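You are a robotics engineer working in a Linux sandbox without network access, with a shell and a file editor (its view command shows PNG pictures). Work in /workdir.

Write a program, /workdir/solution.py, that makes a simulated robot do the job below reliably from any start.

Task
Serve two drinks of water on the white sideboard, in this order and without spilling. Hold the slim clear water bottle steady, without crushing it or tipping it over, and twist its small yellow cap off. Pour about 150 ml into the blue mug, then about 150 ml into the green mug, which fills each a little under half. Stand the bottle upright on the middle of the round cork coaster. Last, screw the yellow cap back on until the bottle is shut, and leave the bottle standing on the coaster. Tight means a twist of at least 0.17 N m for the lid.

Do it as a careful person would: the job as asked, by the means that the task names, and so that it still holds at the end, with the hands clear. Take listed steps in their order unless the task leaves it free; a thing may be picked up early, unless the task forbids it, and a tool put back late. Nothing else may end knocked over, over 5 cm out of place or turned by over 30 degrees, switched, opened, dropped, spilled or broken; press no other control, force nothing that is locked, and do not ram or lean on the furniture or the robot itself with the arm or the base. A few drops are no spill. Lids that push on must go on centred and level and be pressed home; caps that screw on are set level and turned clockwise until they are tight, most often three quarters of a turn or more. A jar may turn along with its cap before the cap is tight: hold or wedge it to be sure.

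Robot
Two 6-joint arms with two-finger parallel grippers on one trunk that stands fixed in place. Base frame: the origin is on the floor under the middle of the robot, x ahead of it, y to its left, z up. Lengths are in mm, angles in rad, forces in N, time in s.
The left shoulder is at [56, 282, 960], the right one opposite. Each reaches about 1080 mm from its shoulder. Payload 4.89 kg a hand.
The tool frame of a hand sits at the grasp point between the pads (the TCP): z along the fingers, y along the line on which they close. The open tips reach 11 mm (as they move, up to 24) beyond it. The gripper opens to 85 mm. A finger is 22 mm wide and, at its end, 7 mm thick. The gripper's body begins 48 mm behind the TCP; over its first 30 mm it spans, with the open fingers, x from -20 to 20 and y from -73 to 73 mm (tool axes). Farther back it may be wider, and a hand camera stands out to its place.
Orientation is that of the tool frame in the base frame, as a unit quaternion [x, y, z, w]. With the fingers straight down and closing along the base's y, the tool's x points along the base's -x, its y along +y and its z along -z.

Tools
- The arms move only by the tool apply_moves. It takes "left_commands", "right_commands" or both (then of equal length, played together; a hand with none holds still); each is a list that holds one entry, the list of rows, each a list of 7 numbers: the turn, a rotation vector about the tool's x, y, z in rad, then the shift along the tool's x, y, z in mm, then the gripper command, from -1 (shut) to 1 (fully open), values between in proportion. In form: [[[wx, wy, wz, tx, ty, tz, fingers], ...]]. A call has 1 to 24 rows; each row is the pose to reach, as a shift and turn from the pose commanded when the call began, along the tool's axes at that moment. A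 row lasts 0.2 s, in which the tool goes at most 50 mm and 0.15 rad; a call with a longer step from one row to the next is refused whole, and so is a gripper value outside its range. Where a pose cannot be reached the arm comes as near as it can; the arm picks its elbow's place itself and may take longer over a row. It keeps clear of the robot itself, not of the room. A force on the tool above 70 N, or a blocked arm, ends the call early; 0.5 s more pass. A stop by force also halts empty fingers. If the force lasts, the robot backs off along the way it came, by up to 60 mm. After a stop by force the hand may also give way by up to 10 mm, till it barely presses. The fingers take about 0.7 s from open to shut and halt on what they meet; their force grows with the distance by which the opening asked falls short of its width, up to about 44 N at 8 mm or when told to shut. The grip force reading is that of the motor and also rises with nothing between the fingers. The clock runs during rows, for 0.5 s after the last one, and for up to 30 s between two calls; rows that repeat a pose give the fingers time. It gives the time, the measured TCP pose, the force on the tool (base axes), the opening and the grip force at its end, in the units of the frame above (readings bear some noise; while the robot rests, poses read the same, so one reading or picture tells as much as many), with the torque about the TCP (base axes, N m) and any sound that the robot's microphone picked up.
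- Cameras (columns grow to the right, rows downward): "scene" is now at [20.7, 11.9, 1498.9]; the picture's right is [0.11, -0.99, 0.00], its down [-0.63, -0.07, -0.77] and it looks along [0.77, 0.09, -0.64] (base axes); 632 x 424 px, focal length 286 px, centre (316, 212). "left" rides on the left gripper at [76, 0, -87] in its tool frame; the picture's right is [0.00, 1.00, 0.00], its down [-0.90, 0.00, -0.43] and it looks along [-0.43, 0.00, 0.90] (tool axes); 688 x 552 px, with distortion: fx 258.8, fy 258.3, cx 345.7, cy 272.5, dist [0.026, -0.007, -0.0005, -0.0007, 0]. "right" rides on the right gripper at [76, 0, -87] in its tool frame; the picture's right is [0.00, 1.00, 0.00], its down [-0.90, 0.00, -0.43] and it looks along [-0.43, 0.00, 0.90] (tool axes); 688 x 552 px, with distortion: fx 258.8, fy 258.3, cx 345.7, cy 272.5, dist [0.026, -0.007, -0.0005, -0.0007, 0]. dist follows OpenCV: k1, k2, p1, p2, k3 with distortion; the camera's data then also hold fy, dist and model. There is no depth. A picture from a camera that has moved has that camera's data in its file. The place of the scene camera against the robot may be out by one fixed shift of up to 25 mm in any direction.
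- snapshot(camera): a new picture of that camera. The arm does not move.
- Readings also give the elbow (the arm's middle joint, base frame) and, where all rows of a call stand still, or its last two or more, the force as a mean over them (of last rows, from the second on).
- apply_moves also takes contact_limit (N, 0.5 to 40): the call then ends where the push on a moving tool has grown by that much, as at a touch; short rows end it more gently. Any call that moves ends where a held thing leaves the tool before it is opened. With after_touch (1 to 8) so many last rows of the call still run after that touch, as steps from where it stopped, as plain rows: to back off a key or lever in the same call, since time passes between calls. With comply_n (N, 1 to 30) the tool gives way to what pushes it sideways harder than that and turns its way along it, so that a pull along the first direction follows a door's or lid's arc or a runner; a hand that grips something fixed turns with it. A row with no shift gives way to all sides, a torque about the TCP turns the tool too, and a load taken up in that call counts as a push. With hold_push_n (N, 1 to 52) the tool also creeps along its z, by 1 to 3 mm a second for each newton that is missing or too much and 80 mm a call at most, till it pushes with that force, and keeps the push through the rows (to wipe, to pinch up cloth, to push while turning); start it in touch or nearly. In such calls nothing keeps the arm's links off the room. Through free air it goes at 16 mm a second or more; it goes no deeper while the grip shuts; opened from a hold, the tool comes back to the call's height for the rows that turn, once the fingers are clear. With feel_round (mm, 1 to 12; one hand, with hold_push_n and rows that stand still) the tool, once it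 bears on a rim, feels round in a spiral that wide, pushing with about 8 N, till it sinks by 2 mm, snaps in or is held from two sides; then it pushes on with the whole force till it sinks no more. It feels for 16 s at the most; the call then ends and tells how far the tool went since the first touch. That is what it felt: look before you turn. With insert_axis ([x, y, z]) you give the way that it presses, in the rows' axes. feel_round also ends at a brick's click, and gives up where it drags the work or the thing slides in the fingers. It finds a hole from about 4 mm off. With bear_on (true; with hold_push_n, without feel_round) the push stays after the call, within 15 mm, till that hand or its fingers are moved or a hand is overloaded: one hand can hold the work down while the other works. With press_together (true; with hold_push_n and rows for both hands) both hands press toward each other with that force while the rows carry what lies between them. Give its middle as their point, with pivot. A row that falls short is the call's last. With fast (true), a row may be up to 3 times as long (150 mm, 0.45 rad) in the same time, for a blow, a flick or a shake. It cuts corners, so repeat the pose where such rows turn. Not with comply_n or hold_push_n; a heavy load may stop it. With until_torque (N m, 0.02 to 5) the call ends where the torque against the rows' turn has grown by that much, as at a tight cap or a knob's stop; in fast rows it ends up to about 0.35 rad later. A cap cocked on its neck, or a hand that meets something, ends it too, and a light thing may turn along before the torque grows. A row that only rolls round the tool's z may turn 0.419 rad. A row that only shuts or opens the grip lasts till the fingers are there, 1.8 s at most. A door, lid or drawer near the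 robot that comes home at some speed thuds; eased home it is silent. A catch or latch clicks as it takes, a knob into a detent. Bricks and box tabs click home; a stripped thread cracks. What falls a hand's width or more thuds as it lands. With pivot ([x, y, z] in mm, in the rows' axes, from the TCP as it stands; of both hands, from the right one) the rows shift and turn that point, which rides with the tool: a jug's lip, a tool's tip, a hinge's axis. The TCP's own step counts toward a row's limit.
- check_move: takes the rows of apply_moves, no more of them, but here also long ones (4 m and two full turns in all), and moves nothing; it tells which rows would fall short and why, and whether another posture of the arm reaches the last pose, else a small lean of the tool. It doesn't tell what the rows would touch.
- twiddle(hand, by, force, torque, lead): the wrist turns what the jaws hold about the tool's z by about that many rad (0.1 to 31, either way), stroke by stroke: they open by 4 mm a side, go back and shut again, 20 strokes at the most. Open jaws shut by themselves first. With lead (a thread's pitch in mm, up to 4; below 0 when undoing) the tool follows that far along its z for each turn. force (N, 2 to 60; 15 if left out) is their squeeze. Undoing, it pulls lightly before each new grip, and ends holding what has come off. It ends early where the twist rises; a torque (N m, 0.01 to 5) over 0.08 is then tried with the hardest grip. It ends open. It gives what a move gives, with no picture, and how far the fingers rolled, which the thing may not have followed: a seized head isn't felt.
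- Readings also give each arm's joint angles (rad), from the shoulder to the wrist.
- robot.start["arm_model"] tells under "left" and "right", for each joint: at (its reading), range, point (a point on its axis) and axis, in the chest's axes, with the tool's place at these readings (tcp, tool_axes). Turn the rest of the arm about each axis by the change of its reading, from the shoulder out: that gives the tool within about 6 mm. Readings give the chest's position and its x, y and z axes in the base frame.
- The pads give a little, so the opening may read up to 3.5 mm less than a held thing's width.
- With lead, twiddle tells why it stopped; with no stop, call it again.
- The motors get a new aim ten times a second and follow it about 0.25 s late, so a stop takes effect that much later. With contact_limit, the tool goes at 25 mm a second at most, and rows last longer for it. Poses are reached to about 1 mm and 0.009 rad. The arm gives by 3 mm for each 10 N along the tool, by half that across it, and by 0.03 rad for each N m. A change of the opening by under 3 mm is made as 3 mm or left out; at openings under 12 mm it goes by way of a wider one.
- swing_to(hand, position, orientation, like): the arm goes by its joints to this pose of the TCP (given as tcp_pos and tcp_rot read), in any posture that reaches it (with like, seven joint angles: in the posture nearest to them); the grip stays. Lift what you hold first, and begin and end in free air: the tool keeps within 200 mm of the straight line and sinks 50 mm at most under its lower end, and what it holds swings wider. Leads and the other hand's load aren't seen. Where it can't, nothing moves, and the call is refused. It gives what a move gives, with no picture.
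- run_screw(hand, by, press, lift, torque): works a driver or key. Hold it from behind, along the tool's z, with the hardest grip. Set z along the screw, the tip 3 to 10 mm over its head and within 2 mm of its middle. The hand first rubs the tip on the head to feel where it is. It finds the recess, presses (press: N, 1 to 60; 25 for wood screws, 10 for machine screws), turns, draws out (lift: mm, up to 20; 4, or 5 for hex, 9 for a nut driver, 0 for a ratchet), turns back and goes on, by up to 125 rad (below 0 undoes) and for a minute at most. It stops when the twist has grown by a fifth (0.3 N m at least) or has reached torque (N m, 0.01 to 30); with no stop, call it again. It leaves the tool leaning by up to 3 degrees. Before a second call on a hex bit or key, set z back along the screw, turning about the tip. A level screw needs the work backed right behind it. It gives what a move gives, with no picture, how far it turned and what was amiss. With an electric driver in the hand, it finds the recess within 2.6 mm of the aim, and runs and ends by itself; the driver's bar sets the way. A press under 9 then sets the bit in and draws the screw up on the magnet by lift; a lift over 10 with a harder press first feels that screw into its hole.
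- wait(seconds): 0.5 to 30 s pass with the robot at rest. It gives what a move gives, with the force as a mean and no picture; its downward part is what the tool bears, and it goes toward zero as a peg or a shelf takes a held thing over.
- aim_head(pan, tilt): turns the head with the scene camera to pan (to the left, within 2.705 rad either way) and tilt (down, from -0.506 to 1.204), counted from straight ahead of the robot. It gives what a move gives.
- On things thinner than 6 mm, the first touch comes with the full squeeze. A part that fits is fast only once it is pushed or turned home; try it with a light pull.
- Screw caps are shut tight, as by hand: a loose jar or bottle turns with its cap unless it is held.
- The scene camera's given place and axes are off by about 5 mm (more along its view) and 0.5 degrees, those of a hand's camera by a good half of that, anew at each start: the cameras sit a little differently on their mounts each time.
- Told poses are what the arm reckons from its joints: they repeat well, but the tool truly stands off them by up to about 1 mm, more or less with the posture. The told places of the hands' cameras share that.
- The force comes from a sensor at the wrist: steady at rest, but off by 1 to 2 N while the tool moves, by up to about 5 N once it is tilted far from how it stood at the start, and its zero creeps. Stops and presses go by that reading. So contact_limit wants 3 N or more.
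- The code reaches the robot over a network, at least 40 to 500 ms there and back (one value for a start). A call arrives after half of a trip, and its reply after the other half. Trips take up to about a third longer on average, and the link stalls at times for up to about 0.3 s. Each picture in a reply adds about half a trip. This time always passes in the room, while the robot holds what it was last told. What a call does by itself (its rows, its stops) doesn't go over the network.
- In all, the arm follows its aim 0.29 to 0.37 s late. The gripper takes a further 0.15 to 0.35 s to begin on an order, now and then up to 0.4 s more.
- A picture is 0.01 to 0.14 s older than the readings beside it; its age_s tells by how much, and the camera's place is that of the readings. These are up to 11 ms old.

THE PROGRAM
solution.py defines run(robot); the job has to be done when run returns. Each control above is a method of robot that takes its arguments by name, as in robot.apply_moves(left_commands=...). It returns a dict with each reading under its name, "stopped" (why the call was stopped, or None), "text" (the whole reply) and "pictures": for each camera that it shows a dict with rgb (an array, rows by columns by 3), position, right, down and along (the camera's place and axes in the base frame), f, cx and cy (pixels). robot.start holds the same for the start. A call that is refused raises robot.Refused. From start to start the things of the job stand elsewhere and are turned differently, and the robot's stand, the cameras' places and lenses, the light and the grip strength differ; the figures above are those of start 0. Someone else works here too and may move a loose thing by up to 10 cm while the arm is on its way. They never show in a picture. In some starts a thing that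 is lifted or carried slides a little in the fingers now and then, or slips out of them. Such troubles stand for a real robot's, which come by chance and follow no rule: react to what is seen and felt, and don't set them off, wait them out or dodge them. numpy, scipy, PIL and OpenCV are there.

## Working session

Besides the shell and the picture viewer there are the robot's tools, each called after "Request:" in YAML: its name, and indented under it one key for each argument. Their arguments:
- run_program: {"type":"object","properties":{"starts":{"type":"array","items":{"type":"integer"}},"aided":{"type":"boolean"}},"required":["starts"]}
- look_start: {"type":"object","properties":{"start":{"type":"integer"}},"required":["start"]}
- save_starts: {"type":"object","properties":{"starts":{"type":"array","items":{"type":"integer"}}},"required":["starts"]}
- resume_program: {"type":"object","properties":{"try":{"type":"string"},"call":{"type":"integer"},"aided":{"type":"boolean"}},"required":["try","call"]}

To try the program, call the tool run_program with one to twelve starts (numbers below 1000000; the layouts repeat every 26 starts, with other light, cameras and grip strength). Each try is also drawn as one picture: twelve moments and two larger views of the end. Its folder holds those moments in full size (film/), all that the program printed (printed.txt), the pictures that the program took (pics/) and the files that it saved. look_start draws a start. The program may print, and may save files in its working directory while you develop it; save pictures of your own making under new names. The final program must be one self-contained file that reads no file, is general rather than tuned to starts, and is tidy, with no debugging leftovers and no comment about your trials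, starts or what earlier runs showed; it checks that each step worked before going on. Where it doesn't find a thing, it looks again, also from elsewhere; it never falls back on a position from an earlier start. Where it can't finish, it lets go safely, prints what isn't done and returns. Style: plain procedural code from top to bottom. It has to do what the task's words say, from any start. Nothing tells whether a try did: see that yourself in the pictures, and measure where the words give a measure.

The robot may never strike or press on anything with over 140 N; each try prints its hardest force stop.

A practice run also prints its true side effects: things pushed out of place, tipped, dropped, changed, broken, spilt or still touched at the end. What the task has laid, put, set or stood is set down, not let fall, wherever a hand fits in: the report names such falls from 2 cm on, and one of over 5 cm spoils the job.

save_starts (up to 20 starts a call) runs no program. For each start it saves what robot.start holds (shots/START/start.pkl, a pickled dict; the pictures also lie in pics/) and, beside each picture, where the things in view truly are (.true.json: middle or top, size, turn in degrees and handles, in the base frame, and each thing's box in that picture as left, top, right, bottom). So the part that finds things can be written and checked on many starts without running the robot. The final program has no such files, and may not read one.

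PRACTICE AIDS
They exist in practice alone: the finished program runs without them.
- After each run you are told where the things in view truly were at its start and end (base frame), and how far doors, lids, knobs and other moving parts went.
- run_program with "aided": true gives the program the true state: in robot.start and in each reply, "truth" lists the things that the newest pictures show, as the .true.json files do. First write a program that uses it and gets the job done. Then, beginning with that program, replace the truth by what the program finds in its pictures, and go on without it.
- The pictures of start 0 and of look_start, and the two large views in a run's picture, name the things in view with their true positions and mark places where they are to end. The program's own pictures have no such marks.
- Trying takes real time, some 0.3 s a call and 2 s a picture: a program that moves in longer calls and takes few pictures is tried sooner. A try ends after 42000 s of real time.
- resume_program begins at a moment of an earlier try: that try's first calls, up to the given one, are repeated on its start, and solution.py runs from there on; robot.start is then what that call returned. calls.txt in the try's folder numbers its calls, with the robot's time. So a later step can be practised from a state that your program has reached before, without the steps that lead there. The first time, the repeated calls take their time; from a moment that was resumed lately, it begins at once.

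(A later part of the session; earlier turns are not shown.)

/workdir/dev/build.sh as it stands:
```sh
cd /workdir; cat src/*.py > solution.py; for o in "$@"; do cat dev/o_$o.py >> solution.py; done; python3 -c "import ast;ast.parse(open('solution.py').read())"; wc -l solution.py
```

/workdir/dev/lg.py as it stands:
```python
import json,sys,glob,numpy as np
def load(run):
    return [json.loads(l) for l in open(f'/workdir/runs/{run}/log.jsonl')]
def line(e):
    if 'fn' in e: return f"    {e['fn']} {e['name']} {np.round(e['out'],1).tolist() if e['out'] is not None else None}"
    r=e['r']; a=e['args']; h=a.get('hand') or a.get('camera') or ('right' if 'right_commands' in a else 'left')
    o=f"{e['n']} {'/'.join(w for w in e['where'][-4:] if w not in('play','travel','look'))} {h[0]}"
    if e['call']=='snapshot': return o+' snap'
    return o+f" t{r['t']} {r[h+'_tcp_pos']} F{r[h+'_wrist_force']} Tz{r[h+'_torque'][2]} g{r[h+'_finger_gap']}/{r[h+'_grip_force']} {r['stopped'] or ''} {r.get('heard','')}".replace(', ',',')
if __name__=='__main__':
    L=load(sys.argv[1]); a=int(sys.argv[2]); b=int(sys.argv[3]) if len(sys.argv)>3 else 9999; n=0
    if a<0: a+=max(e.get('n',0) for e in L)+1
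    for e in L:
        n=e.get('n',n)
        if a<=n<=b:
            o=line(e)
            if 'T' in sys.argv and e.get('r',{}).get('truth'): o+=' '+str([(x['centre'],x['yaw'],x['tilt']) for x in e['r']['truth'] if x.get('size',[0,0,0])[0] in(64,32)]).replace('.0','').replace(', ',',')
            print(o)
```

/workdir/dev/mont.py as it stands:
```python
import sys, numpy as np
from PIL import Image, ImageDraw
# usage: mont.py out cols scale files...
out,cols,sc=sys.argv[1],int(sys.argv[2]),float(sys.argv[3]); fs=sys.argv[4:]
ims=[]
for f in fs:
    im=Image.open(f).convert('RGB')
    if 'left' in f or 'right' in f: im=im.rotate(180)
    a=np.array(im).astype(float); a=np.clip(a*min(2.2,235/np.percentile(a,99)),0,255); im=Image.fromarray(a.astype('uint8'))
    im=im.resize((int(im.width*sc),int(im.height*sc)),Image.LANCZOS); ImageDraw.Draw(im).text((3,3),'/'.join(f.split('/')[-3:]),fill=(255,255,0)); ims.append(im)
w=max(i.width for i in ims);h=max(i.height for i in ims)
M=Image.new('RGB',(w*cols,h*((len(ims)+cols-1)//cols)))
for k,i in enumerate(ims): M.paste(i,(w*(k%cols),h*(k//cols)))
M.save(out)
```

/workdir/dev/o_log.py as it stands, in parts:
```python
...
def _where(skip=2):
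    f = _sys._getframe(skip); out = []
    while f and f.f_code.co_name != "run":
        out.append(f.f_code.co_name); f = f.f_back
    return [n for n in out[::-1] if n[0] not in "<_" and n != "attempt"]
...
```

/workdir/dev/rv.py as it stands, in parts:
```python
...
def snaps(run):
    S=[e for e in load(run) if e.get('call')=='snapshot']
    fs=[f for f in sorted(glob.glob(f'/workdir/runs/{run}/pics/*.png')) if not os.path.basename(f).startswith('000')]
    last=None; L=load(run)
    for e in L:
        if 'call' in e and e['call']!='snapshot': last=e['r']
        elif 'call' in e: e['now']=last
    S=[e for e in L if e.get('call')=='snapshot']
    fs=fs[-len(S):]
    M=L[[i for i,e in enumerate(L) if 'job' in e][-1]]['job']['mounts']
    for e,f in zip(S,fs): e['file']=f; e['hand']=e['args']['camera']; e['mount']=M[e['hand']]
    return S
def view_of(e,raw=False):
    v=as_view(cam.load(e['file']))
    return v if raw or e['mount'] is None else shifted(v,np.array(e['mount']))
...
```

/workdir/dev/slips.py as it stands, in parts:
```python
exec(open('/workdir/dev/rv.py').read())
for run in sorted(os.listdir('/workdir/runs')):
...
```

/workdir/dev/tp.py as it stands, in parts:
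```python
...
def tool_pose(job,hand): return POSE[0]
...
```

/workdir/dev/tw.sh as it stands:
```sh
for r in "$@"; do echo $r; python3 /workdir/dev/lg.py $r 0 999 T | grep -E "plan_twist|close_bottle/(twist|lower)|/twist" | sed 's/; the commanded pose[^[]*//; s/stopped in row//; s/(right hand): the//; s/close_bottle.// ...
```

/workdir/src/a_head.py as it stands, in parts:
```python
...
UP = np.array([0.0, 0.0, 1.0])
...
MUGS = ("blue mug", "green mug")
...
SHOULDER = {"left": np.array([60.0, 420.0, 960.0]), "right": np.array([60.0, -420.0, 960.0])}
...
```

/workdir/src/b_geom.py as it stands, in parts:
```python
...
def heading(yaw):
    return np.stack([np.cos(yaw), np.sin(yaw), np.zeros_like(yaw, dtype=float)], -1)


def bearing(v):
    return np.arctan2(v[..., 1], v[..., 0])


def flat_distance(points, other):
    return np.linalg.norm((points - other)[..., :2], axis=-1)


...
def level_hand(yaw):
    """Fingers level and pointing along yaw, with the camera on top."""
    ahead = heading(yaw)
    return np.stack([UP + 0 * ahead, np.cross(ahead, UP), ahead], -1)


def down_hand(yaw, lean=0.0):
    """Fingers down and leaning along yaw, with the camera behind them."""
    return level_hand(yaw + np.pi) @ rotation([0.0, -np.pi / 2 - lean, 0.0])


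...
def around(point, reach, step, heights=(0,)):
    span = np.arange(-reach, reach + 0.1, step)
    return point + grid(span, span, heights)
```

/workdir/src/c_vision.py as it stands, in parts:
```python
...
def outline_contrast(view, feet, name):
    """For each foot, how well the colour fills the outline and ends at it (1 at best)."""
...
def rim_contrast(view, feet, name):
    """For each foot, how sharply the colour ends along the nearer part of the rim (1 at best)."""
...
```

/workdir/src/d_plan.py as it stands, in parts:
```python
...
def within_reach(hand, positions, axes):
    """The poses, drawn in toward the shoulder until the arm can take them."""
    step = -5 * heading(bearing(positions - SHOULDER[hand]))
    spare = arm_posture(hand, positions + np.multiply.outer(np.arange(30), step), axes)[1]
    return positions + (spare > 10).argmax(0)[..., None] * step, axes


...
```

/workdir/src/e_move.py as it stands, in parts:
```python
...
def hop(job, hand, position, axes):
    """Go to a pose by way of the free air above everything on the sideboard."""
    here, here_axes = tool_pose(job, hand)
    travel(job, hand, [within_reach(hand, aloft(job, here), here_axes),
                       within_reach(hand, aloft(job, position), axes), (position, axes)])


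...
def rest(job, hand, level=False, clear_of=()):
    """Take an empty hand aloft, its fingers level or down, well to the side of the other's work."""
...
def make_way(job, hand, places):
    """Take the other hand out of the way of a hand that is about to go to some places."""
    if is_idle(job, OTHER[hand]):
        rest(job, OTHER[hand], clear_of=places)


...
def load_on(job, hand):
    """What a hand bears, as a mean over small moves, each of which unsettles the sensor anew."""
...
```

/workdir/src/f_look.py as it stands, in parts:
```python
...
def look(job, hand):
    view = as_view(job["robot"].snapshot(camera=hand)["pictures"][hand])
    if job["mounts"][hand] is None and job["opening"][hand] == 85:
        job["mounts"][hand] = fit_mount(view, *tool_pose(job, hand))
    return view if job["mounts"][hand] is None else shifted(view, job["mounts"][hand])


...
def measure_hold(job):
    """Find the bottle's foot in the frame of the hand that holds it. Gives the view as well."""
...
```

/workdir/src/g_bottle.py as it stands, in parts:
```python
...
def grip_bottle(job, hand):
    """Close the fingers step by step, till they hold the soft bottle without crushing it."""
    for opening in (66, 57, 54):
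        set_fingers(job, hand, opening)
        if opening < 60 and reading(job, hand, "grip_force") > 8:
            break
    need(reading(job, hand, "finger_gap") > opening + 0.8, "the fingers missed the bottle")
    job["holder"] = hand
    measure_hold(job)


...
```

View /tmp/m.png

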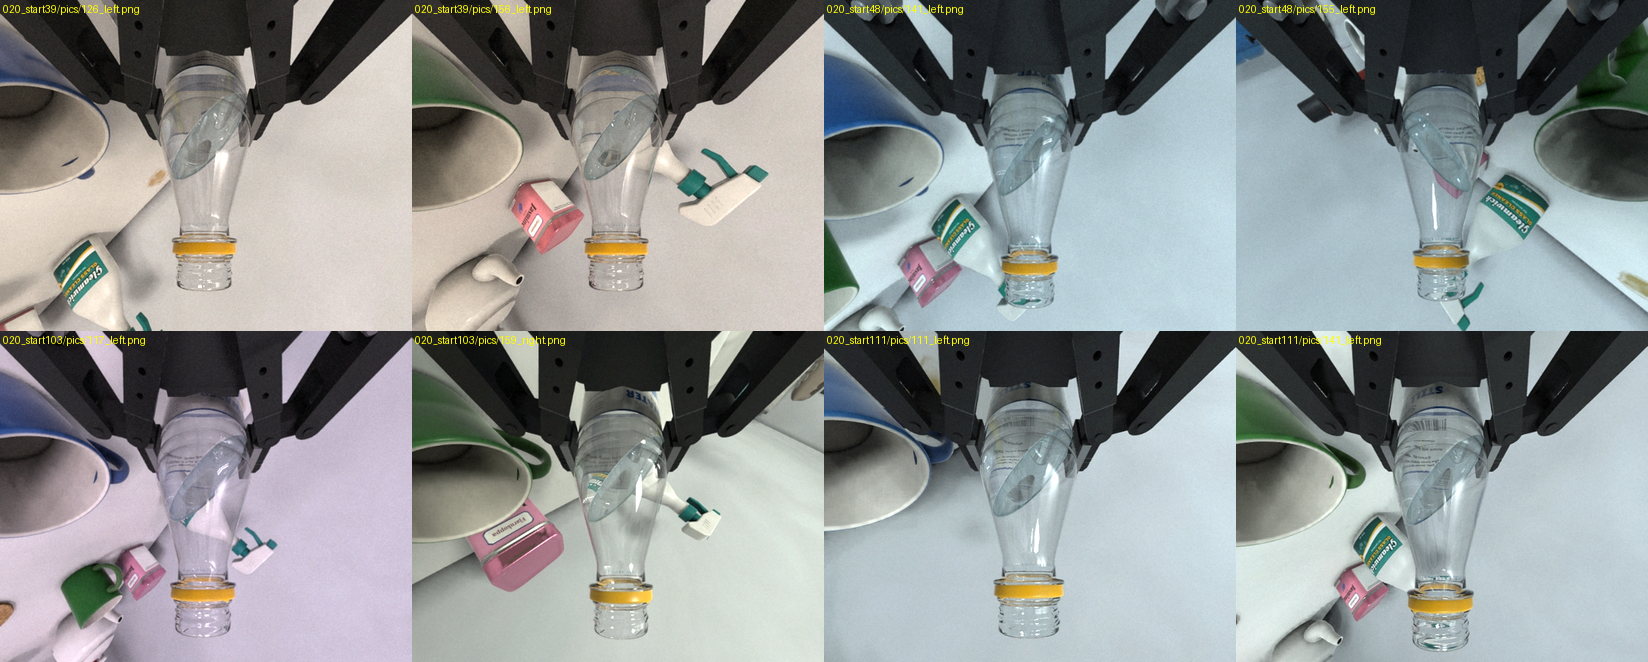

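```bash
cd /workdir && python3 dev/mont.py /tmp/m2.png 3 0.85 runs/007_start0/pics/{157_right,158_left,172_right,211_left,213_right,143_right}.png
```

```text
(no output)
```

View /tmp/m2.png

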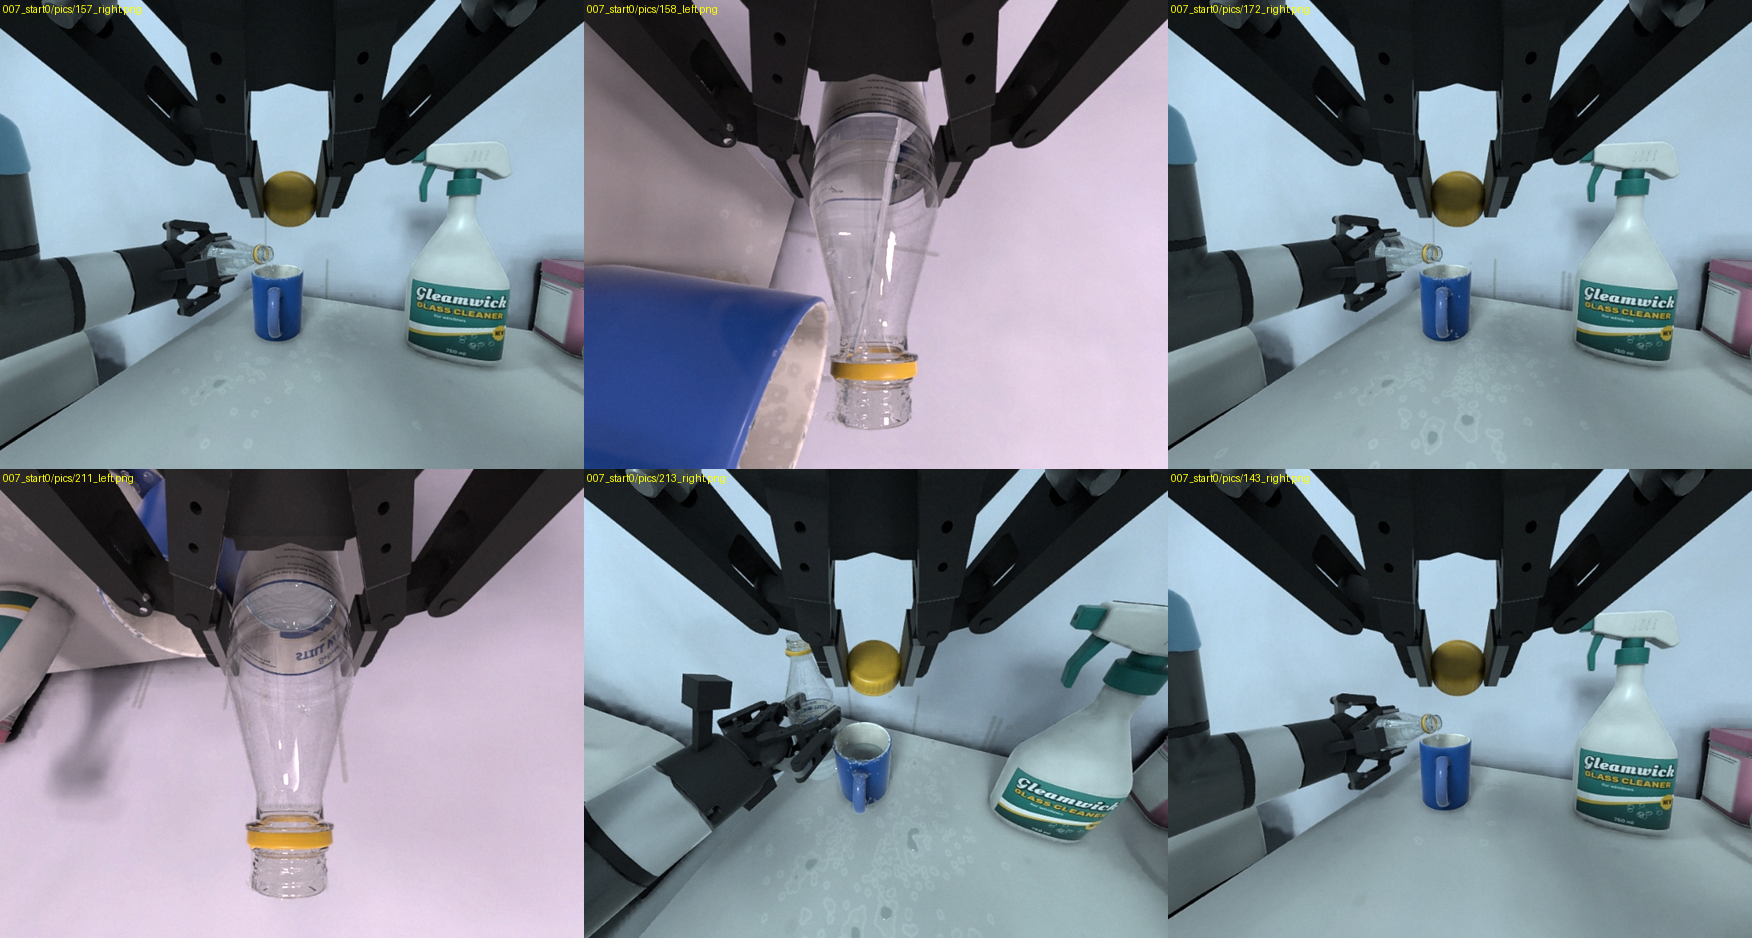

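```bash
cd /workdir && cat > /tmp/w.py <<'E'
exec(open('/workdir/dev/rv.py').read())
for run in ('020_start39','020_start48','020_start103','020_start111'):
    L=load(run); o=run
    for i,e in enumerate(L):
        if e.get('call') and e['call']!='snapshot': last=e
        if e.get('fn')=='find' and e['where'][-1]=='measure_hold' and e['out']:
            h=L[i-1]['args']['camera']; p,A=tool_pose({'now':last['r']},h)
            o+=f" | {h[0]}{np.arctan2(-A[2,1],A[2,0]):.1f} {(np.array(e['out'])@level_hand(0.)).round(1).tolist()} g{last['r'][h+'_finger_gap']}".replace(', ',',')
    print(o)
for n in ('q0','q60','q80'):
    x=pickle.load(open(f'runs/007_start0/{n}.pkl','rb')); print(n,type(x), [type(a) for a in x][:4] if not isinstance(x,dict) else x.keys())
E
python3 /tmp/w.py | head
```

```text
020_start39 | l-0.0 [-112.3,0.1,0.3] g56.8 | l0.0 [-112.3,0.1,0.6] g56.8 | l0.0 [-114.0,-0.0,-0.2] g56.3 | l-0.0 [-112.4,0.4,0.1] g56.3 | l-0.0 [-112.4,0.3,-1.0] g56.3 | l0.8 [-119.7,-0.3,-5.0] g56.3 | l0.0 [-119.5,0.1,-4.2] g56.3 | l-0.0 [-119.3,0.2,-4.8] g56.3 | l-0.0 [-111.7,0.5,-1.7] g56.3 | l0.8 [-112.0,-0.2,-1.4] g56.3 | l-0.0 [-119.0,0.2,-4.3] g56.3 | l-0.0 [-119.4,-0.0,-4.1] g56.3 | l-0.0 [-111.7,0.5,-0.8] g56.3 | l-0.0 [-111.3,-0.2,-1.4] g56.3 | l-0.0 [-112.8,0.3,1.0] g56.3 | l0.0 [-111.6,-1.0,2.0] g56.3
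020_start48 | l-0.0 [-112.3,-0.2,0.6] g58.8 | l-0.0 [-112.6,-0.4,0.5] g58.8 | l0.0 [-112.3,0.3,0.0] g58.8 | l0.0 [-111.1,0.3,1.4] g58.8 | l-0.0 [-111.8,-0.0,1.9] g56.0 | l-0.0 [-111.8,-0.0,1.9] g56.0 | l0.8 [-112.2,-0.6,2.0] g56.0 | l-0.0 [-111.5,0.4,2.3] g56.0 | l-0.8 [-114.4,-0.1,1.9] g56.0 | l-0.0 [-114.5,0.3,1.1] g55.6 | l-0.0 [-114.2,0.0,0.8] g55.6 | l0.0 [-114.4,-0.1,1.3] g55.6 | l-0.0 [-112.3,-0.1,-3.6] g55.6 | l0.0 [-111.6,-0.4,4.8] g55.6
020_start103 | l-0.0 [-112.4,0.2,0.7] g59.6 | l-0.0 [-112.5,0.1,0.7] g59.1 | l0.0 [-112.2,0.1,1.2] g59.1 | l0.0 [-111.8,-0.5,0.7] g59.1 | l-0.0 [-112.3,0.4,-3.9] g58.8 | l0.8 [-112.3,-0.1,-3.9] g58.8 | l0.0 [-112.4,0.1,-4.0] g58.8 | l-0.0 [-112.4,0.4,-4.5] g58.8 | r-0.0 [-112.1,-0.2,1.0] g58.8 | r-0.0 [-112.1,-0.2,1.1] g58.8 | r0.8 [-112.5,0.0,1.5] g59.1 | r0.0 [-112.2,-0.0,1.7] g58.8 | r-0.0 [-113.3,-0.1,1.4] g58.8 | r0.0 [-111.6,-0.8,0.6] g59.1 | l0.0 [-112.8,-1.5,3.6] g59.6
020_start111 | l0.0 [-111.8,-0.0,0.6] g59.8 | l-0.0 [-112.2,0.0,0.4] g59.8 | l-0.0 [-112.2,0.1,0.3] g59.8 | l-0.0 [-112.1,0.5,0.0] g59.8 | l-0.0 [-112.6,0.3,-1.8] g58.7 | l0.8 [-117.2,-0.0,-6.2] g58.7 | l-0.0 [-117.2,0.3,-6.0] g58.7 | l-0.0 [-120.2,-0.1,-7.4] g58.7 | l0.0 [-112.4,0.2,-1.3] g56.9 | l0.8 [-112.0,-0.0,-1.6] g56.9 | l0.0 [-112.3,0.3,-1.1] g56.9 | l0.0 [-112.0,0.2,-1.4] g56.9 | l0.0 [-112.2,-0.1,-1.0] g56.9
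q0 <class 'tuple'> [<class 'dict'>, <class 'dict'>, <class 'list'>]
q60 <class 'tuple'> [<class 'dict'>, <class 'dict'>, <class 'list'>]
q80 <class 'tuple'> [<class 'dict'>, <class 'dict'>, <class 'list'>]
```

```bash
cd /workdir && cat > dev/o_wet.py <<'E'


# ======== development overlay: extra measurements round a wet pour
_tip_out, _tilt_bottle, _leave = tip_out, tilt_bottle, leave_bottle
def tilt_bottle(job, name, plan, start, end):
    _tilt_bottle(job, name, plan, start, end)
    if end > 1.0:
        hold = job["hold"]
        try: measure_hold(job)
        except RuntimeError: pass
        job["hold"] = hold
def tip_out(job, name, plan, amount):
    a = load_on(job, job["holder"]); w = job["water"]
    _tip_out(job, name, plan, amount)
    look(job, job["holder"])
    print(name, "water %.0f asked %.0f weighed %.0f" % (w, amount, (a - load_on(job, job["holder"])) / 9.81e-3))
E
cat > dev/o_end.py <<'E'


# ======== development overlay: close looks at the mugs and the bottle at the end
_leave = leave_bottle
def end_views(job):
    for name in MUGS:
        foot = job["places"][name]; hand = "left" if foot[1] > 0 else "right"
        yaw = bearing(foot - SHOULDER[hand]); axes = down_hand(yaw, 0.2)
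        make_way(job, hand, [foot])
        hop(job, hand, *within_reach(hand, foot + UP * 150 + heading(yaw) * 5, axes))
        job["now"] = job["robot"].wait(seconds=0.5)
        look(job, hand)
        rest(job, hand)
def leave_bottle(job):
    _leave(job)
    try: end_views(job)
    except Exception as e: print("end views:", repr(e)[:80])
_travel = travel
def travel(job, hand, poses, pace=1.0):
    _travel(job, hand, poses, pace)
    if _where()[-1:] == ["release_bottle"] or _where()[-2:-1] == ["release_bottle"] and _where()[-1] == "travel":
        look(job, hand)
E
sh dev/build.sh dry end log
```

```text
1498 solution.py
```

Request:
run_program:
  starts: [130,111,109,90]

```text
start 130: the program ran to its end; ended at 336 s after 179 calls; force stops 0; side effects: none; picture: runs/021_start130/film.png
truly, at the start (base frame, mm): still water bottle middle [723.0, 71.0, 933.0], turned 88.0 degrees; mug middle [912.0, 233.0, 874.0], turned -156.0 degrees; mug middle [925.0, -143.0, 874.0], turned 79.0 degrees; coaster middle [751.0, -55.0, 830.0], turned -15.0 degrees; lid middle [723.0, 71.0, 1037.0], turned 88.0 degrees
truly, at the end (base frame, mm): still water bottle middle [751.0, -54.0, 939.0], turned 80.0 degrees; mug middle [912.0, 233.0, 874.0], turned -156.0 degrees; mug middle [925.0, -143.0, 874.0], turned 79.0 degrees; coaster middle [751.0, -55.0, 830.0], turned -15.0 degrees; lid middle [751.0, -54.0, 1043.0], turned 77.0 degrees
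truly, parts that move: spray bottle trigger turns from 0 (shut) to 20 (open) degrees: -0 at the start, -0 to -0 on the way, -0 at the end; top sideboard drawer slides from 0 (shut) to 338 (open) mm: 0 at the start, 0 to 0 on the way, 0 at the end

start 111: the program ran to its end; ended at 190 s after 108 calls; force stops 6, the hardest at 119 N; side effects: water is still touched; picture: runs/021_start111/film.png
truly, at the start (base frame, mm): still water bottle middle [867.0, 362.0, 917.0], turned -63.0 degrees; mug middle [993.0, 221.0, 858.0], turned 72.0 degrees; mug middle [753.0, 162.0, 858.0], turned 21.0 degrees; coaster middle [816.0, -171.0, 814.0], turned 42.0 degrees; lid middle [867.0, 362.0, 1021.0], turned -63.0 degrees
truly, at the end (base frame, mm): still water bottle middle [744.0, 6.0, 914.0], turned -66.0 degrees; mug middle [993.0, 221.0, 858.0], turned 72.0 degrees; mug middle [753.0, 162.0, 858.0], turned 21.0 degrees; coaster middle [816.0, -171.0, 814.0], turned 42.0 degrees; spray bottle trigger middle [991.0, 76.0, 1036.0], turned to -0.0 degrees (shut 0.0, open 20.0); spray bottle middle [994.0, 40.0, 946.0], turned -84.0 degrees; lid middle [1076.0, -133.0, 918.0], turned -79.0 degrees; tea tin middle [1076.0, -133.0, 867.0], turned -79.0 degrees; lid middle [730.0, -324.0, 817.0], turned 77.0 degrees
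truly, parts that move: spray bottle trigger turns from 0 (shut) to 20 (open) degrees: -0 at the start, -0 to -0 on the way, -0 at the end; top sideboard drawer slides from 0 (shut) to 338 (open) mm: 0 at the start, 0 to 0 on the way, 0 at the end
at 87 ['carry', 'travel', 'travel'] Trouble: stopped in row 7 (left hand): the held thing left the tool; the commanded pose is now the measured one
at 88 ['carry', 'travel', 'travel'] Trouble: stopped in row 5 (left hand): the force on the tool passed its limit at 113 N (the readings are from after the stop); the commanded pose is now the measured one
at 91 ['aim_at_mug', 'hold_firmly', 'measure_hold'] Trouble: the bottle has slipped in the fingers
at 92 ['carry', 'travel', 'travel'] Trouble: stopped in row 5 (left hand): the force on the tool passed its limit at 114 N (the readings are from after the stop); the commanded pose is now the measured one
at 95 ['aim_at_mug', 'hold_firmly', 'measure_hold'] Trouble: the bottle has slipped in the fingers
at 96 ['carry', 'travel', 'travel'] Trouble: stopped in row 4 (left hand): the force on the tool passed its limit at 105 N (the readings are from after the stop); the commanded pose is now the measured one
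at 99 ['aim_at_mug', 'hold_firmly', 'measure_hold'] Trouble: the bottle has slipped in the fingers
at 100 ['carry', 'travel', 'travel'] Trouble: stopped in row 5 (left hand): the force on the tool passed its limit at 84 N (the readings are from after the stop); the commanded pose is now the measured one
at 103 ['aim_at_mug', 'hold_firmly', 'measure_hold'] Trouble: the bottle has slipped in the fingers
at 104 ['carry', 'travel', 'travel'] Trouble: stopped in row 5 (left hand): the force on the tool passed its limit at 119 N (the readings are from after the stop); the commanded pose is now the measured one
at 107 ['aim_at_mug', 'hold_firmly', 'measure_hold'] Trouble: the bottle has slipped in the fingers
at 108 ['carry', 'travel', 'travel'] Trouble: stopped in row 5 (left hand): the force on the tool passed its limit at 102 N (the readings are from after the stop); the commanded pose is now the measured one
Not done: fill the blue mug, fill the green mug, stand the bottle on the coaster, screw the cap on, leave the bottle on the coaster

start 109: the program ran to its end; ended at 488 s after 247 calls; force stops 0; side effects: none; picture: runs/021_start109/film.png
truly, at the start (base frame, mm): still water bottle middle [843.0, 288.0, 933.0], turned 62.0 degrees; mug middle [724.0, 3.0, 874.0], turned 111.0 degrees; mug middle [867.0, 89.0, 874.0], turned 55.0 degrees; coaster middle [766.0, -316.0, 829.0], turned -15.0 degrees
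truly, at the end (base frame, mm): still water bottle middle [768.0, -321.0, 939.0], turned 18.0 degrees; mug middle [724.0, 3.0, 874.0], turned 111.0 degrees; mug middle [867.0, 89.0, 874.0], turned 55.0 degrees; coaster middle [767.0, -316.0, 829.0], turned -16.0 degrees; lid middle [768.0, -321.0, 1042.0], turned 62.0 degrees
truly, parts that move: spray bottle trigger turns from 0 (shut) to 20 (open) degrees: -0 at the start, -0 to -0 on the way, -0 at the end; top sideboard drawer slides from 0 (shut) to 338 (open) mm: 0 at the start, 0 to 0 on the way, 0 at the end

start 90: the program ran to its end; ended at 503 s after 225 calls; force stops 0; side effects: none; picture: runs/021_start90/film.png
truly, at the start (base frame, mm): still water bottle middle [930.0, 0.0, 934.0], turned 83.0 degrees; mug middle [798.0, -79.0, 875.0], turned 177.0 degrees; mug middle [766.0, -243.0, 875.0], turned 33.0 degrees; coaster middle [643.0, -565.0, 831.0], turned 141.0 degrees
truly, at the end (base frame, mm): still water bottle middle [643.0, -570.0, 940.0], turned 41.0 degrees; mug middle [717.0, -128.0, 875.0], turned 174.0 degrees; mug middle [766.0, -243.0, 875.0], turned 33.0 degrees; coaster middle [644.0, -566.0, 831.0], turned 139.0 degrees; lid middle [643.0, -570.0, 1044.0], turned -5.0 degrees; spray bottle trigger middle [917.0, -149.0, 1053.0], turned to -0.0 degrees (shut 0.0, open 20.0)
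truly, parts that move: spray bottle trigger turns from 0 (shut) to 20 (open) degrees: -0 at the start, -0 to -0 on the way, -0 at the end; top sideboard drawer slides from 0 (shut) to 338 (open) mm: 0 at the start, 0 to 0 on the way, 0 at the end
at 194 ['screw_cap_down', 'travel', 'travel'] Trouble: the right hand fell short
```

```bash
cd /workdir; dev/l 021_start111 82 96 | head -40; python3 - <<'E'
exec(open('/workdir/dev/rv.py').read())
fs=[e['file'] for e in snaps('021_start111') if 84<=e['n']<=91]
os.system('python3 dev/mont.py /tmp/m.png 3 0.75 '+' '.join(fs))
for e in load('021_start111'):
    if e.get('n') in (87,88): print(e['args'], e['r'].get('heard'), e['job']['hold'], e['job']['opening'])
E
```

```text
82 let_go_of_cap r t170.2 [730.5,-323.9,862.0] F[0.5,-0.1,0.1] Tz-0.01 g49.7/0.1  
83 hop r t173.5 [581.7,-307.8,1230.6] F[0.6,0.1,0.3] Tz0.04 g85.3/0.0  
84 pour/aim_at_mug/look_again l snap
85 pour/aim_at_mug/look_again r snap
    find ['blue mug'] [984.1, 203.4, 810.2]
    find ['green mug'] None
    find ['green mug'] None
    find ['coaster'] [814.5, -171.5, 810.2]
86 aim_at_mug/hold_firmly/measure_hold l snap
    find ['open bottle'] [-3.1, -0.0, -112.0]
    plan_pour ['blue mug'] [0.2, 1.0]
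87 carry l t176.6 [726.3,35.6,1047.4] F[-0.8,-0.1,0.0] Tz0.0 g57.2/0.0 STOP 7  held thing left the tool
    free_spot [] [724.9, 37.6, 810.2]
88 carry l t178.5 [729.4,34.6,1024.7] F[-1.0,0.0,0.1] Tz0.0 g57.2/0.0 STOP 5  force on the tool passed its limit at 113 N (the readings are from after the stop)
89 pour/aim_at_mug/look_again l snap
90 pour/aim_at_mug/look_again r snap
    find ['blue mug'] [986.5, 205.1, 810.2]
    find ['green mug'] [737.2, 158.2, 810.2]
    find ['coaster'] [817.4, -170.6, 810.2]
91 aim_at_mug/hold_firmly/measure_hold l snap
    find ['open bottle'] None
    free_spot [] [724.9, 37.6, 810.2]
92 carry l t180.9 [732.8,33.7,1024.1] F[-1.6,0.1,0.1] Tz-0.01 g57.6/0.4 STOP 5  force on the tool passed its limit at 114 N (the readings are from after the stop)
93 pour/aim_at_mug/look_again l snap
94 pour/aim_at_mug/look_again r snap
    find ['blue mug'] [987.6, 205.5, 810.2]
    find ['green mug'] [738.0, 158.3, 810.2]
    find ['coaster'] [817.2, -170.8, 810.2]
95 aim_at_mug/hold_firmly/measure_hold l snap
    find ['open bottle'] None
    free_spot [] [739.8, 39.1, 810.2]
96 carry l t183.3 [735.3,33.3,1025.2] F[-1.6,0.4,0.8] Tz-0.07 g57.6/0.3 STOP 4  force on the tool passed its limit at 105 N (the readings are from after the stop)
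{'left_commands': [23, [0.523491, -0.00203, -0.007001, 70.859759, -346.312109, 148.816505, 0.341176]]} None [-111.9766, 0.0367, -3.1237] {'left': 57, 'right': 85}
{'left_commands': [12, [0.496207, -0.0, -0.0, -105.192184, -2.928759, 0.762023, 0.341176]]} None [-111.9766, 0.0367, -3.1237] {'left': 57, 'right': 85}
```

```bash
cd /workdir && python3 dev/lg.py 021_start90 0 | grep -n "blue mug\|aim_at_mug l t\|tip_out" | cut -c1-120 | head -20; dev/l 021_start90 188 200
```

```text
9:    find ['blue mug'] [815.5, -81.7, 829.0]
12:    find ['blue mug'] [816.0, -81.8, 828.1]
25:    find ['blue mug'] [816.1, -81.8, 828.1]
113:    find ['blue mug'] None
114:    find ['blue mug'] [735.7, -131.4, 828.9]
117:    plan_pour ['blue mug'] [-0.7, 1.0]
124:    find ['blue mug'] [735.3, -131.2, 828.9]
125:89 aim_at_mug l t207.8 [794.2,-61.2,969.0] F[-0.8,1.0,-4.0] Tz0.1 g57.2/9.9  
136:    find ['blue mug'] [735.4, -131.1, 828.9]
147:    find ['blue mug'] None
148:    find ['blue mug'] None
149:102 aim_at_mug l t231.7 [685.4,-319.5,970.7] F[-1.3,0.7,-3.5] Tz0.19 g57.2/9.6  
163:    find ['blue mug'] None
164:    find ['blue mug'] None
184:    find ['blue mug'] [735.5, -131.0, 828.9]
202:    find ['blue mug'] [735.4, -131.1, 828.9]
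230:    find ['blue mug'] [734.9, -130.8, 828.9]
299:    find ['blue mug'] [735.1, -130.5, 828.9]
188 screw_cap_down/grip_cap/set_fingers r t409.6 [641.1,-570.0,1065.7] F[0.1,-0.5,0.5] Tz0.0 g36.4/0.0  
189 screw_cap_down/grip_cap/set_fingers r t411.6 [641.2,-570.1,1065.8] F[0.8,-0.6,0.8] Tz0.0 g31.2/29.2  
190 screw_cap_down/twist/press_down r t415.7 [642.0,-571.1,1064.5] F[-0.4,-0.7,3.0] Tz-0.02 g31.2/28.8 STOP 15  torque grew
191 screw_cap_down/twist/press_down r t424.5 [642.4,-570.8,1064.3] F[0.8,-0.1,29.0] Tz0.05 g31.2/28.6  
192 screw_cap_down r t426.1 [642.2,-570.8,1064.2] F[2.0,-0.3,23.0] Tz0.02 g31.2/28.8  
193 close_bottle/screw_cap_down/set_fingers r t429.0 [642.5,-570.8,1064.3] F[0.9,0.0,0.4] Tz0.0 g42.4/0.0  
194 screw_cap_down r t433.0 [640.6,-569.4,1053.8] F[0.5,0.1,0.3] Tz0.01 g42.4/0.1  
195 free_cap_hand/let_go_of_cap/set_fingers r t435.0 [640.6,-569.4,1053.8] F[0.4,-0.2,0.1] Tz0.0 g50.4/0.0  
196 let_go_of_cap r t436.8 [640.4,-569.1,1078.5] F[0.7,-0.3,0.3] Tz-0.01 g50.4/0.1  
197 hop r t440.2 [579.9,-270.0,1248.5] F[1.7,-0.3,1.5] Tz0.01 g85.2/0.1  
    plan_twist [] [0.0, 1.5]
198 hop r t445.0 [639.4,-585.1,1117.3] F[0.6,-0.6,0.6] Tz0.02 g50.4/0.1  
199 take_cap_on_bottle/sight_neck/views_from_above r snap
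200 views_from_above r t451.4 [649.0,-557.2,1116.5] F[0.4,-0.5,0.1] Tz0.0 g50.4/0.0  
```

View /tmp/m.png

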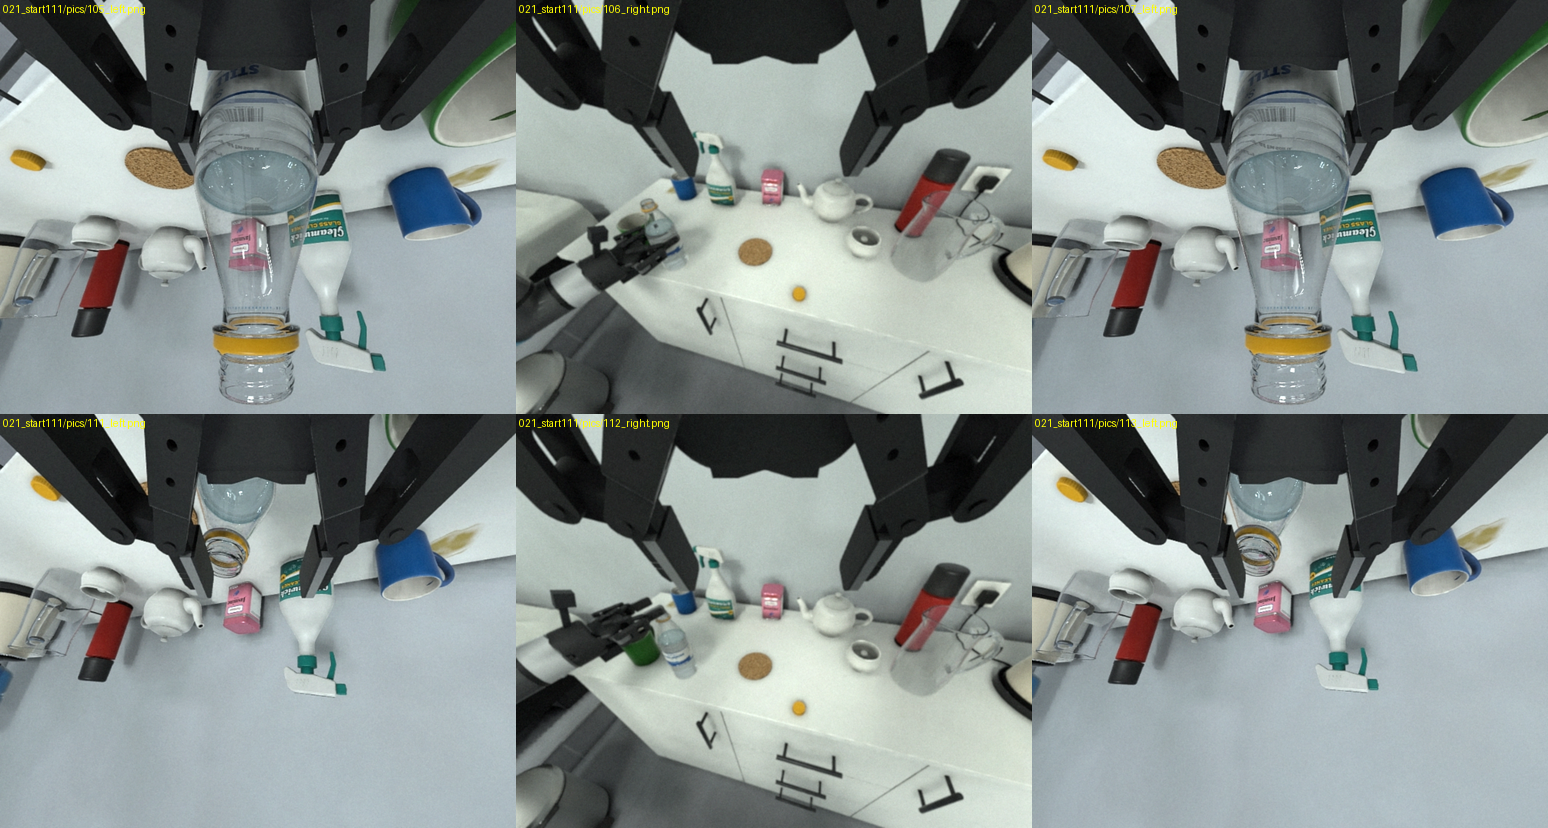

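View /workdir/runs/021_start111/film.png

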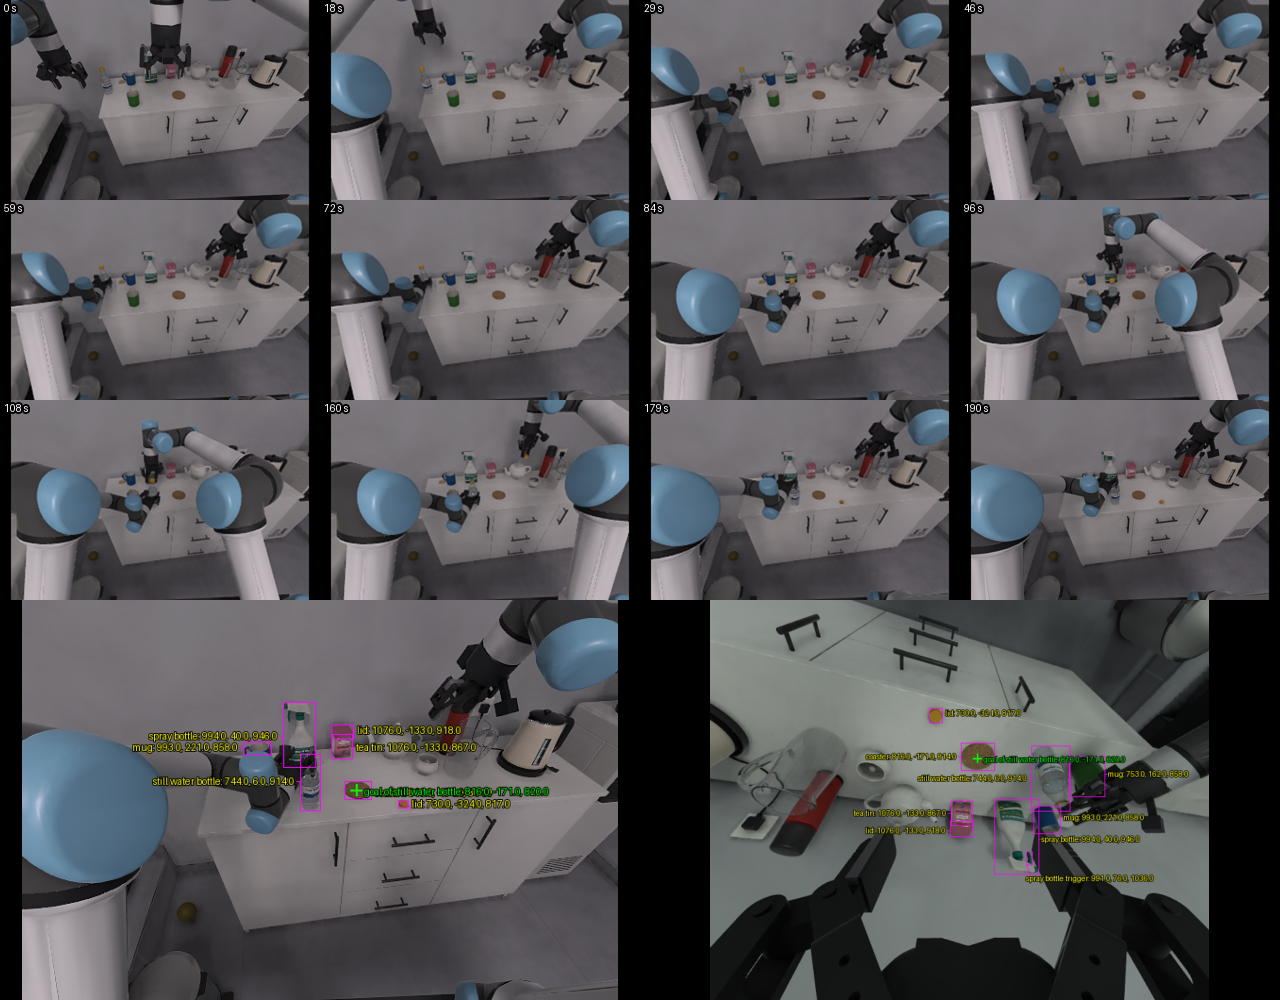

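```bash
cd /workdir && sh dev/tw.sh 021_start90 021_start109 021_start130 | grep -v plan_tw | cut -c1-150; cat > /tmp/w.py <<'E'
exec(open('/workdir/dev/rv.py').read())
for run in ('020_start103','021_start90','020_start48','021_start111','017_start101','016_start75'):
    S=snaps(run)
    for a,b in zip(S,S[1:]):
        j=a['job']
        if 'look_again' in a['where'] and a['hand']=='left' and b['hand']=='right' and j['bottle']=='open bottle' and (j['holder'] is None or run=='021_start111' and a['n']==89):
            foot=np.array(j['places']['open bottle']); feet=around(foot,120,2.5); V=[view_of(a),view_of(b)]
            C=np.array([rim_contrast(v,feet,'open bottle') for v in V]); O=np.array([outline_contrast(v,feet,'open bottle') for v in V])
            k=C.sum(0).argmax(); far=flat_distance(feet,feet[k])>15; near=flat_distance(feet,foot)<6
            print(run,a['n'],a['where'][-3],'best',feet[k]-foot,'rim',C[:,k].round(2).tolist(),'false %.2f'%C.sum(0)[far].max(),'| outl',O[:,near].max(1).round(2).tolist(),'false',O[:,far].max(1).round(2).tolist())
E
python3 /tmp/w.py | head -30
```

```text
021_start90
181 screw_cap_down/twist/press_down r t392.7 [641.7,-570.2,1063.7] F[1.7,1.4,29.0] Tz0.04 g31.6/32.8  
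190 screw_cap_down/twist/press_down r t415.7 [642.0,-571.1,1064.5] F[-0.4,-0.7,3.0] Tz-0.02 g31.2/28.8  15  torque grew
191 screw_cap_down/twist/press_down r t424.5 [642.4,-570.8,1064.3] F[0.8,-0.1,29.0] Tz0.05 g31.2/28.6  
208 screw_cap_down/twist/press_down r t465.9 [643.2,-571.0,1061.4] F[-0.5,-0.4,2.8] Tz-0.02 g31.6/31.5  6  torque grew
209 screw_cap_down/twist/press_down r t469.3 [643.6,-570.8,1061.3] F[-0.5,-0.3,3.1] Tz0.0 g31.6/32.0  9  torque grew
021_start109
187 screw_cap_down/twist/press_down r t363.3 [765.2,-320.4,1063.5] F[-2.8,-1.8,26.6] Tz0.01 g31.6/35.8  
197 screw_cap_down/twist/press_down r t386.7 [766.3,-321.5,1063.4] F[-0.1,-0.7,2.4] Tz-0.03 g31.3/36.4  15  torque grew
198 screw_cap_down/twist/press_down r t389.8 [766.8,-321.5,1063.5] F[-0.8,0.2,2.7] Tz-0.01 g31.3/36.7  8  torque grew
227 screw_cap_down/twist/press_down r t443.9 [767.8,-321.9,1062.0] F[-1.0,0.9,0.0] Tz-0.21 g31.3/20.9  3  torque grew
228 screw_cap_down/twist/press_down r t445.4 [767.9,-321.7,1062.0] F[0.4,0.8,0.0] Tz0.06 g31.3/21.0  5  torque grew
021_start130
149 screw_cap_down/twist/press_down r t273.6 [751.4,-54.2,1061.2] F[0.7,0.4,4.2] Tz0.03 g31.1/20.8  
159 screw_cap_down/twist/press_down r t297.3 [751.0,-54.0,1061.2] F[1.0,0.8,0.4] Tz-0.29 g31.1/21.0  14  torque grew
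160 screw_cap_down/twist/press_down r t298.7 [750.8,-54.2,1061.2] F[0.5,0.2,1.3] Tz0.04 g31.1/20.9  5  torque grew
020_start103 115 reach_round_bottle best [2.5 0.  0. ] rim [0.44999998807907104, 0.5799999833106995] false 0.61 | outl [0.0, 0.39] false [0.0, 0.19]
020_start103 159 close_bottle best [-5.   2.5  0. ] rim [0.75, 0.6499999761581421] false 0.39 | outl [0.03, 0.17] false [0.14, 0.31]
021_start90 123 reach_round_bottle best [-2.5 -2.5  0. ] rim [0.5699999928474426, 0.6299999952316284] false 0.53 | outl [0.17, 0.38] false [0.16, 0.24]
021_start90 155 close_bottle best [0. 0. 0.] rim [0.0, 0.4000000059604645] false 0.30 | outl [0.0, 0.0] false [0.0, 0.16]
020_start48 88 aim_at_mug best [-2.5  0.   0. ] rim [0.8500000238418579, 0.6499999761581421] false 0.49 | outl [0.0, 0.08] false [0.0, 0.53]
020_start48 93 reach_round_bottle best [-2.5  0.   0. ] rim [0.5899999737739563, 0.7400000095367432] false 0.70 | outl [0.45, 0.0] false [0.29, 0.26]
020_start48 186 close_bottle best [-7.5  2.5  0. ] rim [0.800000011920929, 0.6100000143051147] false 0.72 | outl [0.0, 0.0] false [0.0, 0.21]
021_start111 89 aim_at_mug best [ 87.5 107.5   0. ] rim [0.699999988079071, 0.009999999776482582] false 0.65 | outl [0.07, 0.0] false [0.33, 0.0]
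017_start101 120 reach_round_bottle best [-2.5  2.5  0. ] rim [0.8700000047683716, 0.5899999737739563] false 0.71 | outl [0.0, 0.4] false [0.35, 0.35]
017_start101 154 pick_cap_up best [-7.5  2.5  0. ] rim [0.5400000214576721, 0.8100000023841858] false 0.47 | outl [0.03, 0.12] false [0.17, 0.16]
016_start75 122 reach_round_bottle best [-2.5  0.   0. ] rim [0.5699999928474426, 0.7300000190734863] false 0.56 | outl [0.26, 0.42] false [0.32, 0.23]
016_start75 131 reach_round_bottle best [-25. -60.   0.] rim [0.4399999976158142, 0.6100000143051147] false 0.66 | outl [0.0, 0.0] false [0.36, 0.24]
016_start75 134 reach_round_bottle best [-2.5  0.   0. ] rim [0.44999998807907104, 0.75] false 0.59 | outl [0.14, 0.46] false [0.35, 0.24]
016_start75 143 reach_round_bottle best [-25. -60.   0.] rim [0.4000000059604645, 0.6200000047683716] false 0.64 | outl [0.0, 0.0] false [0.35, 0.27]
016_start75 146 reach_round_bottle best [-2.5  0.   0. ] rim [0.5400000214576721, 0.7400000095367432] false 0.57 | outl [0.2, 0.44] false [0.35, 0.23]
```

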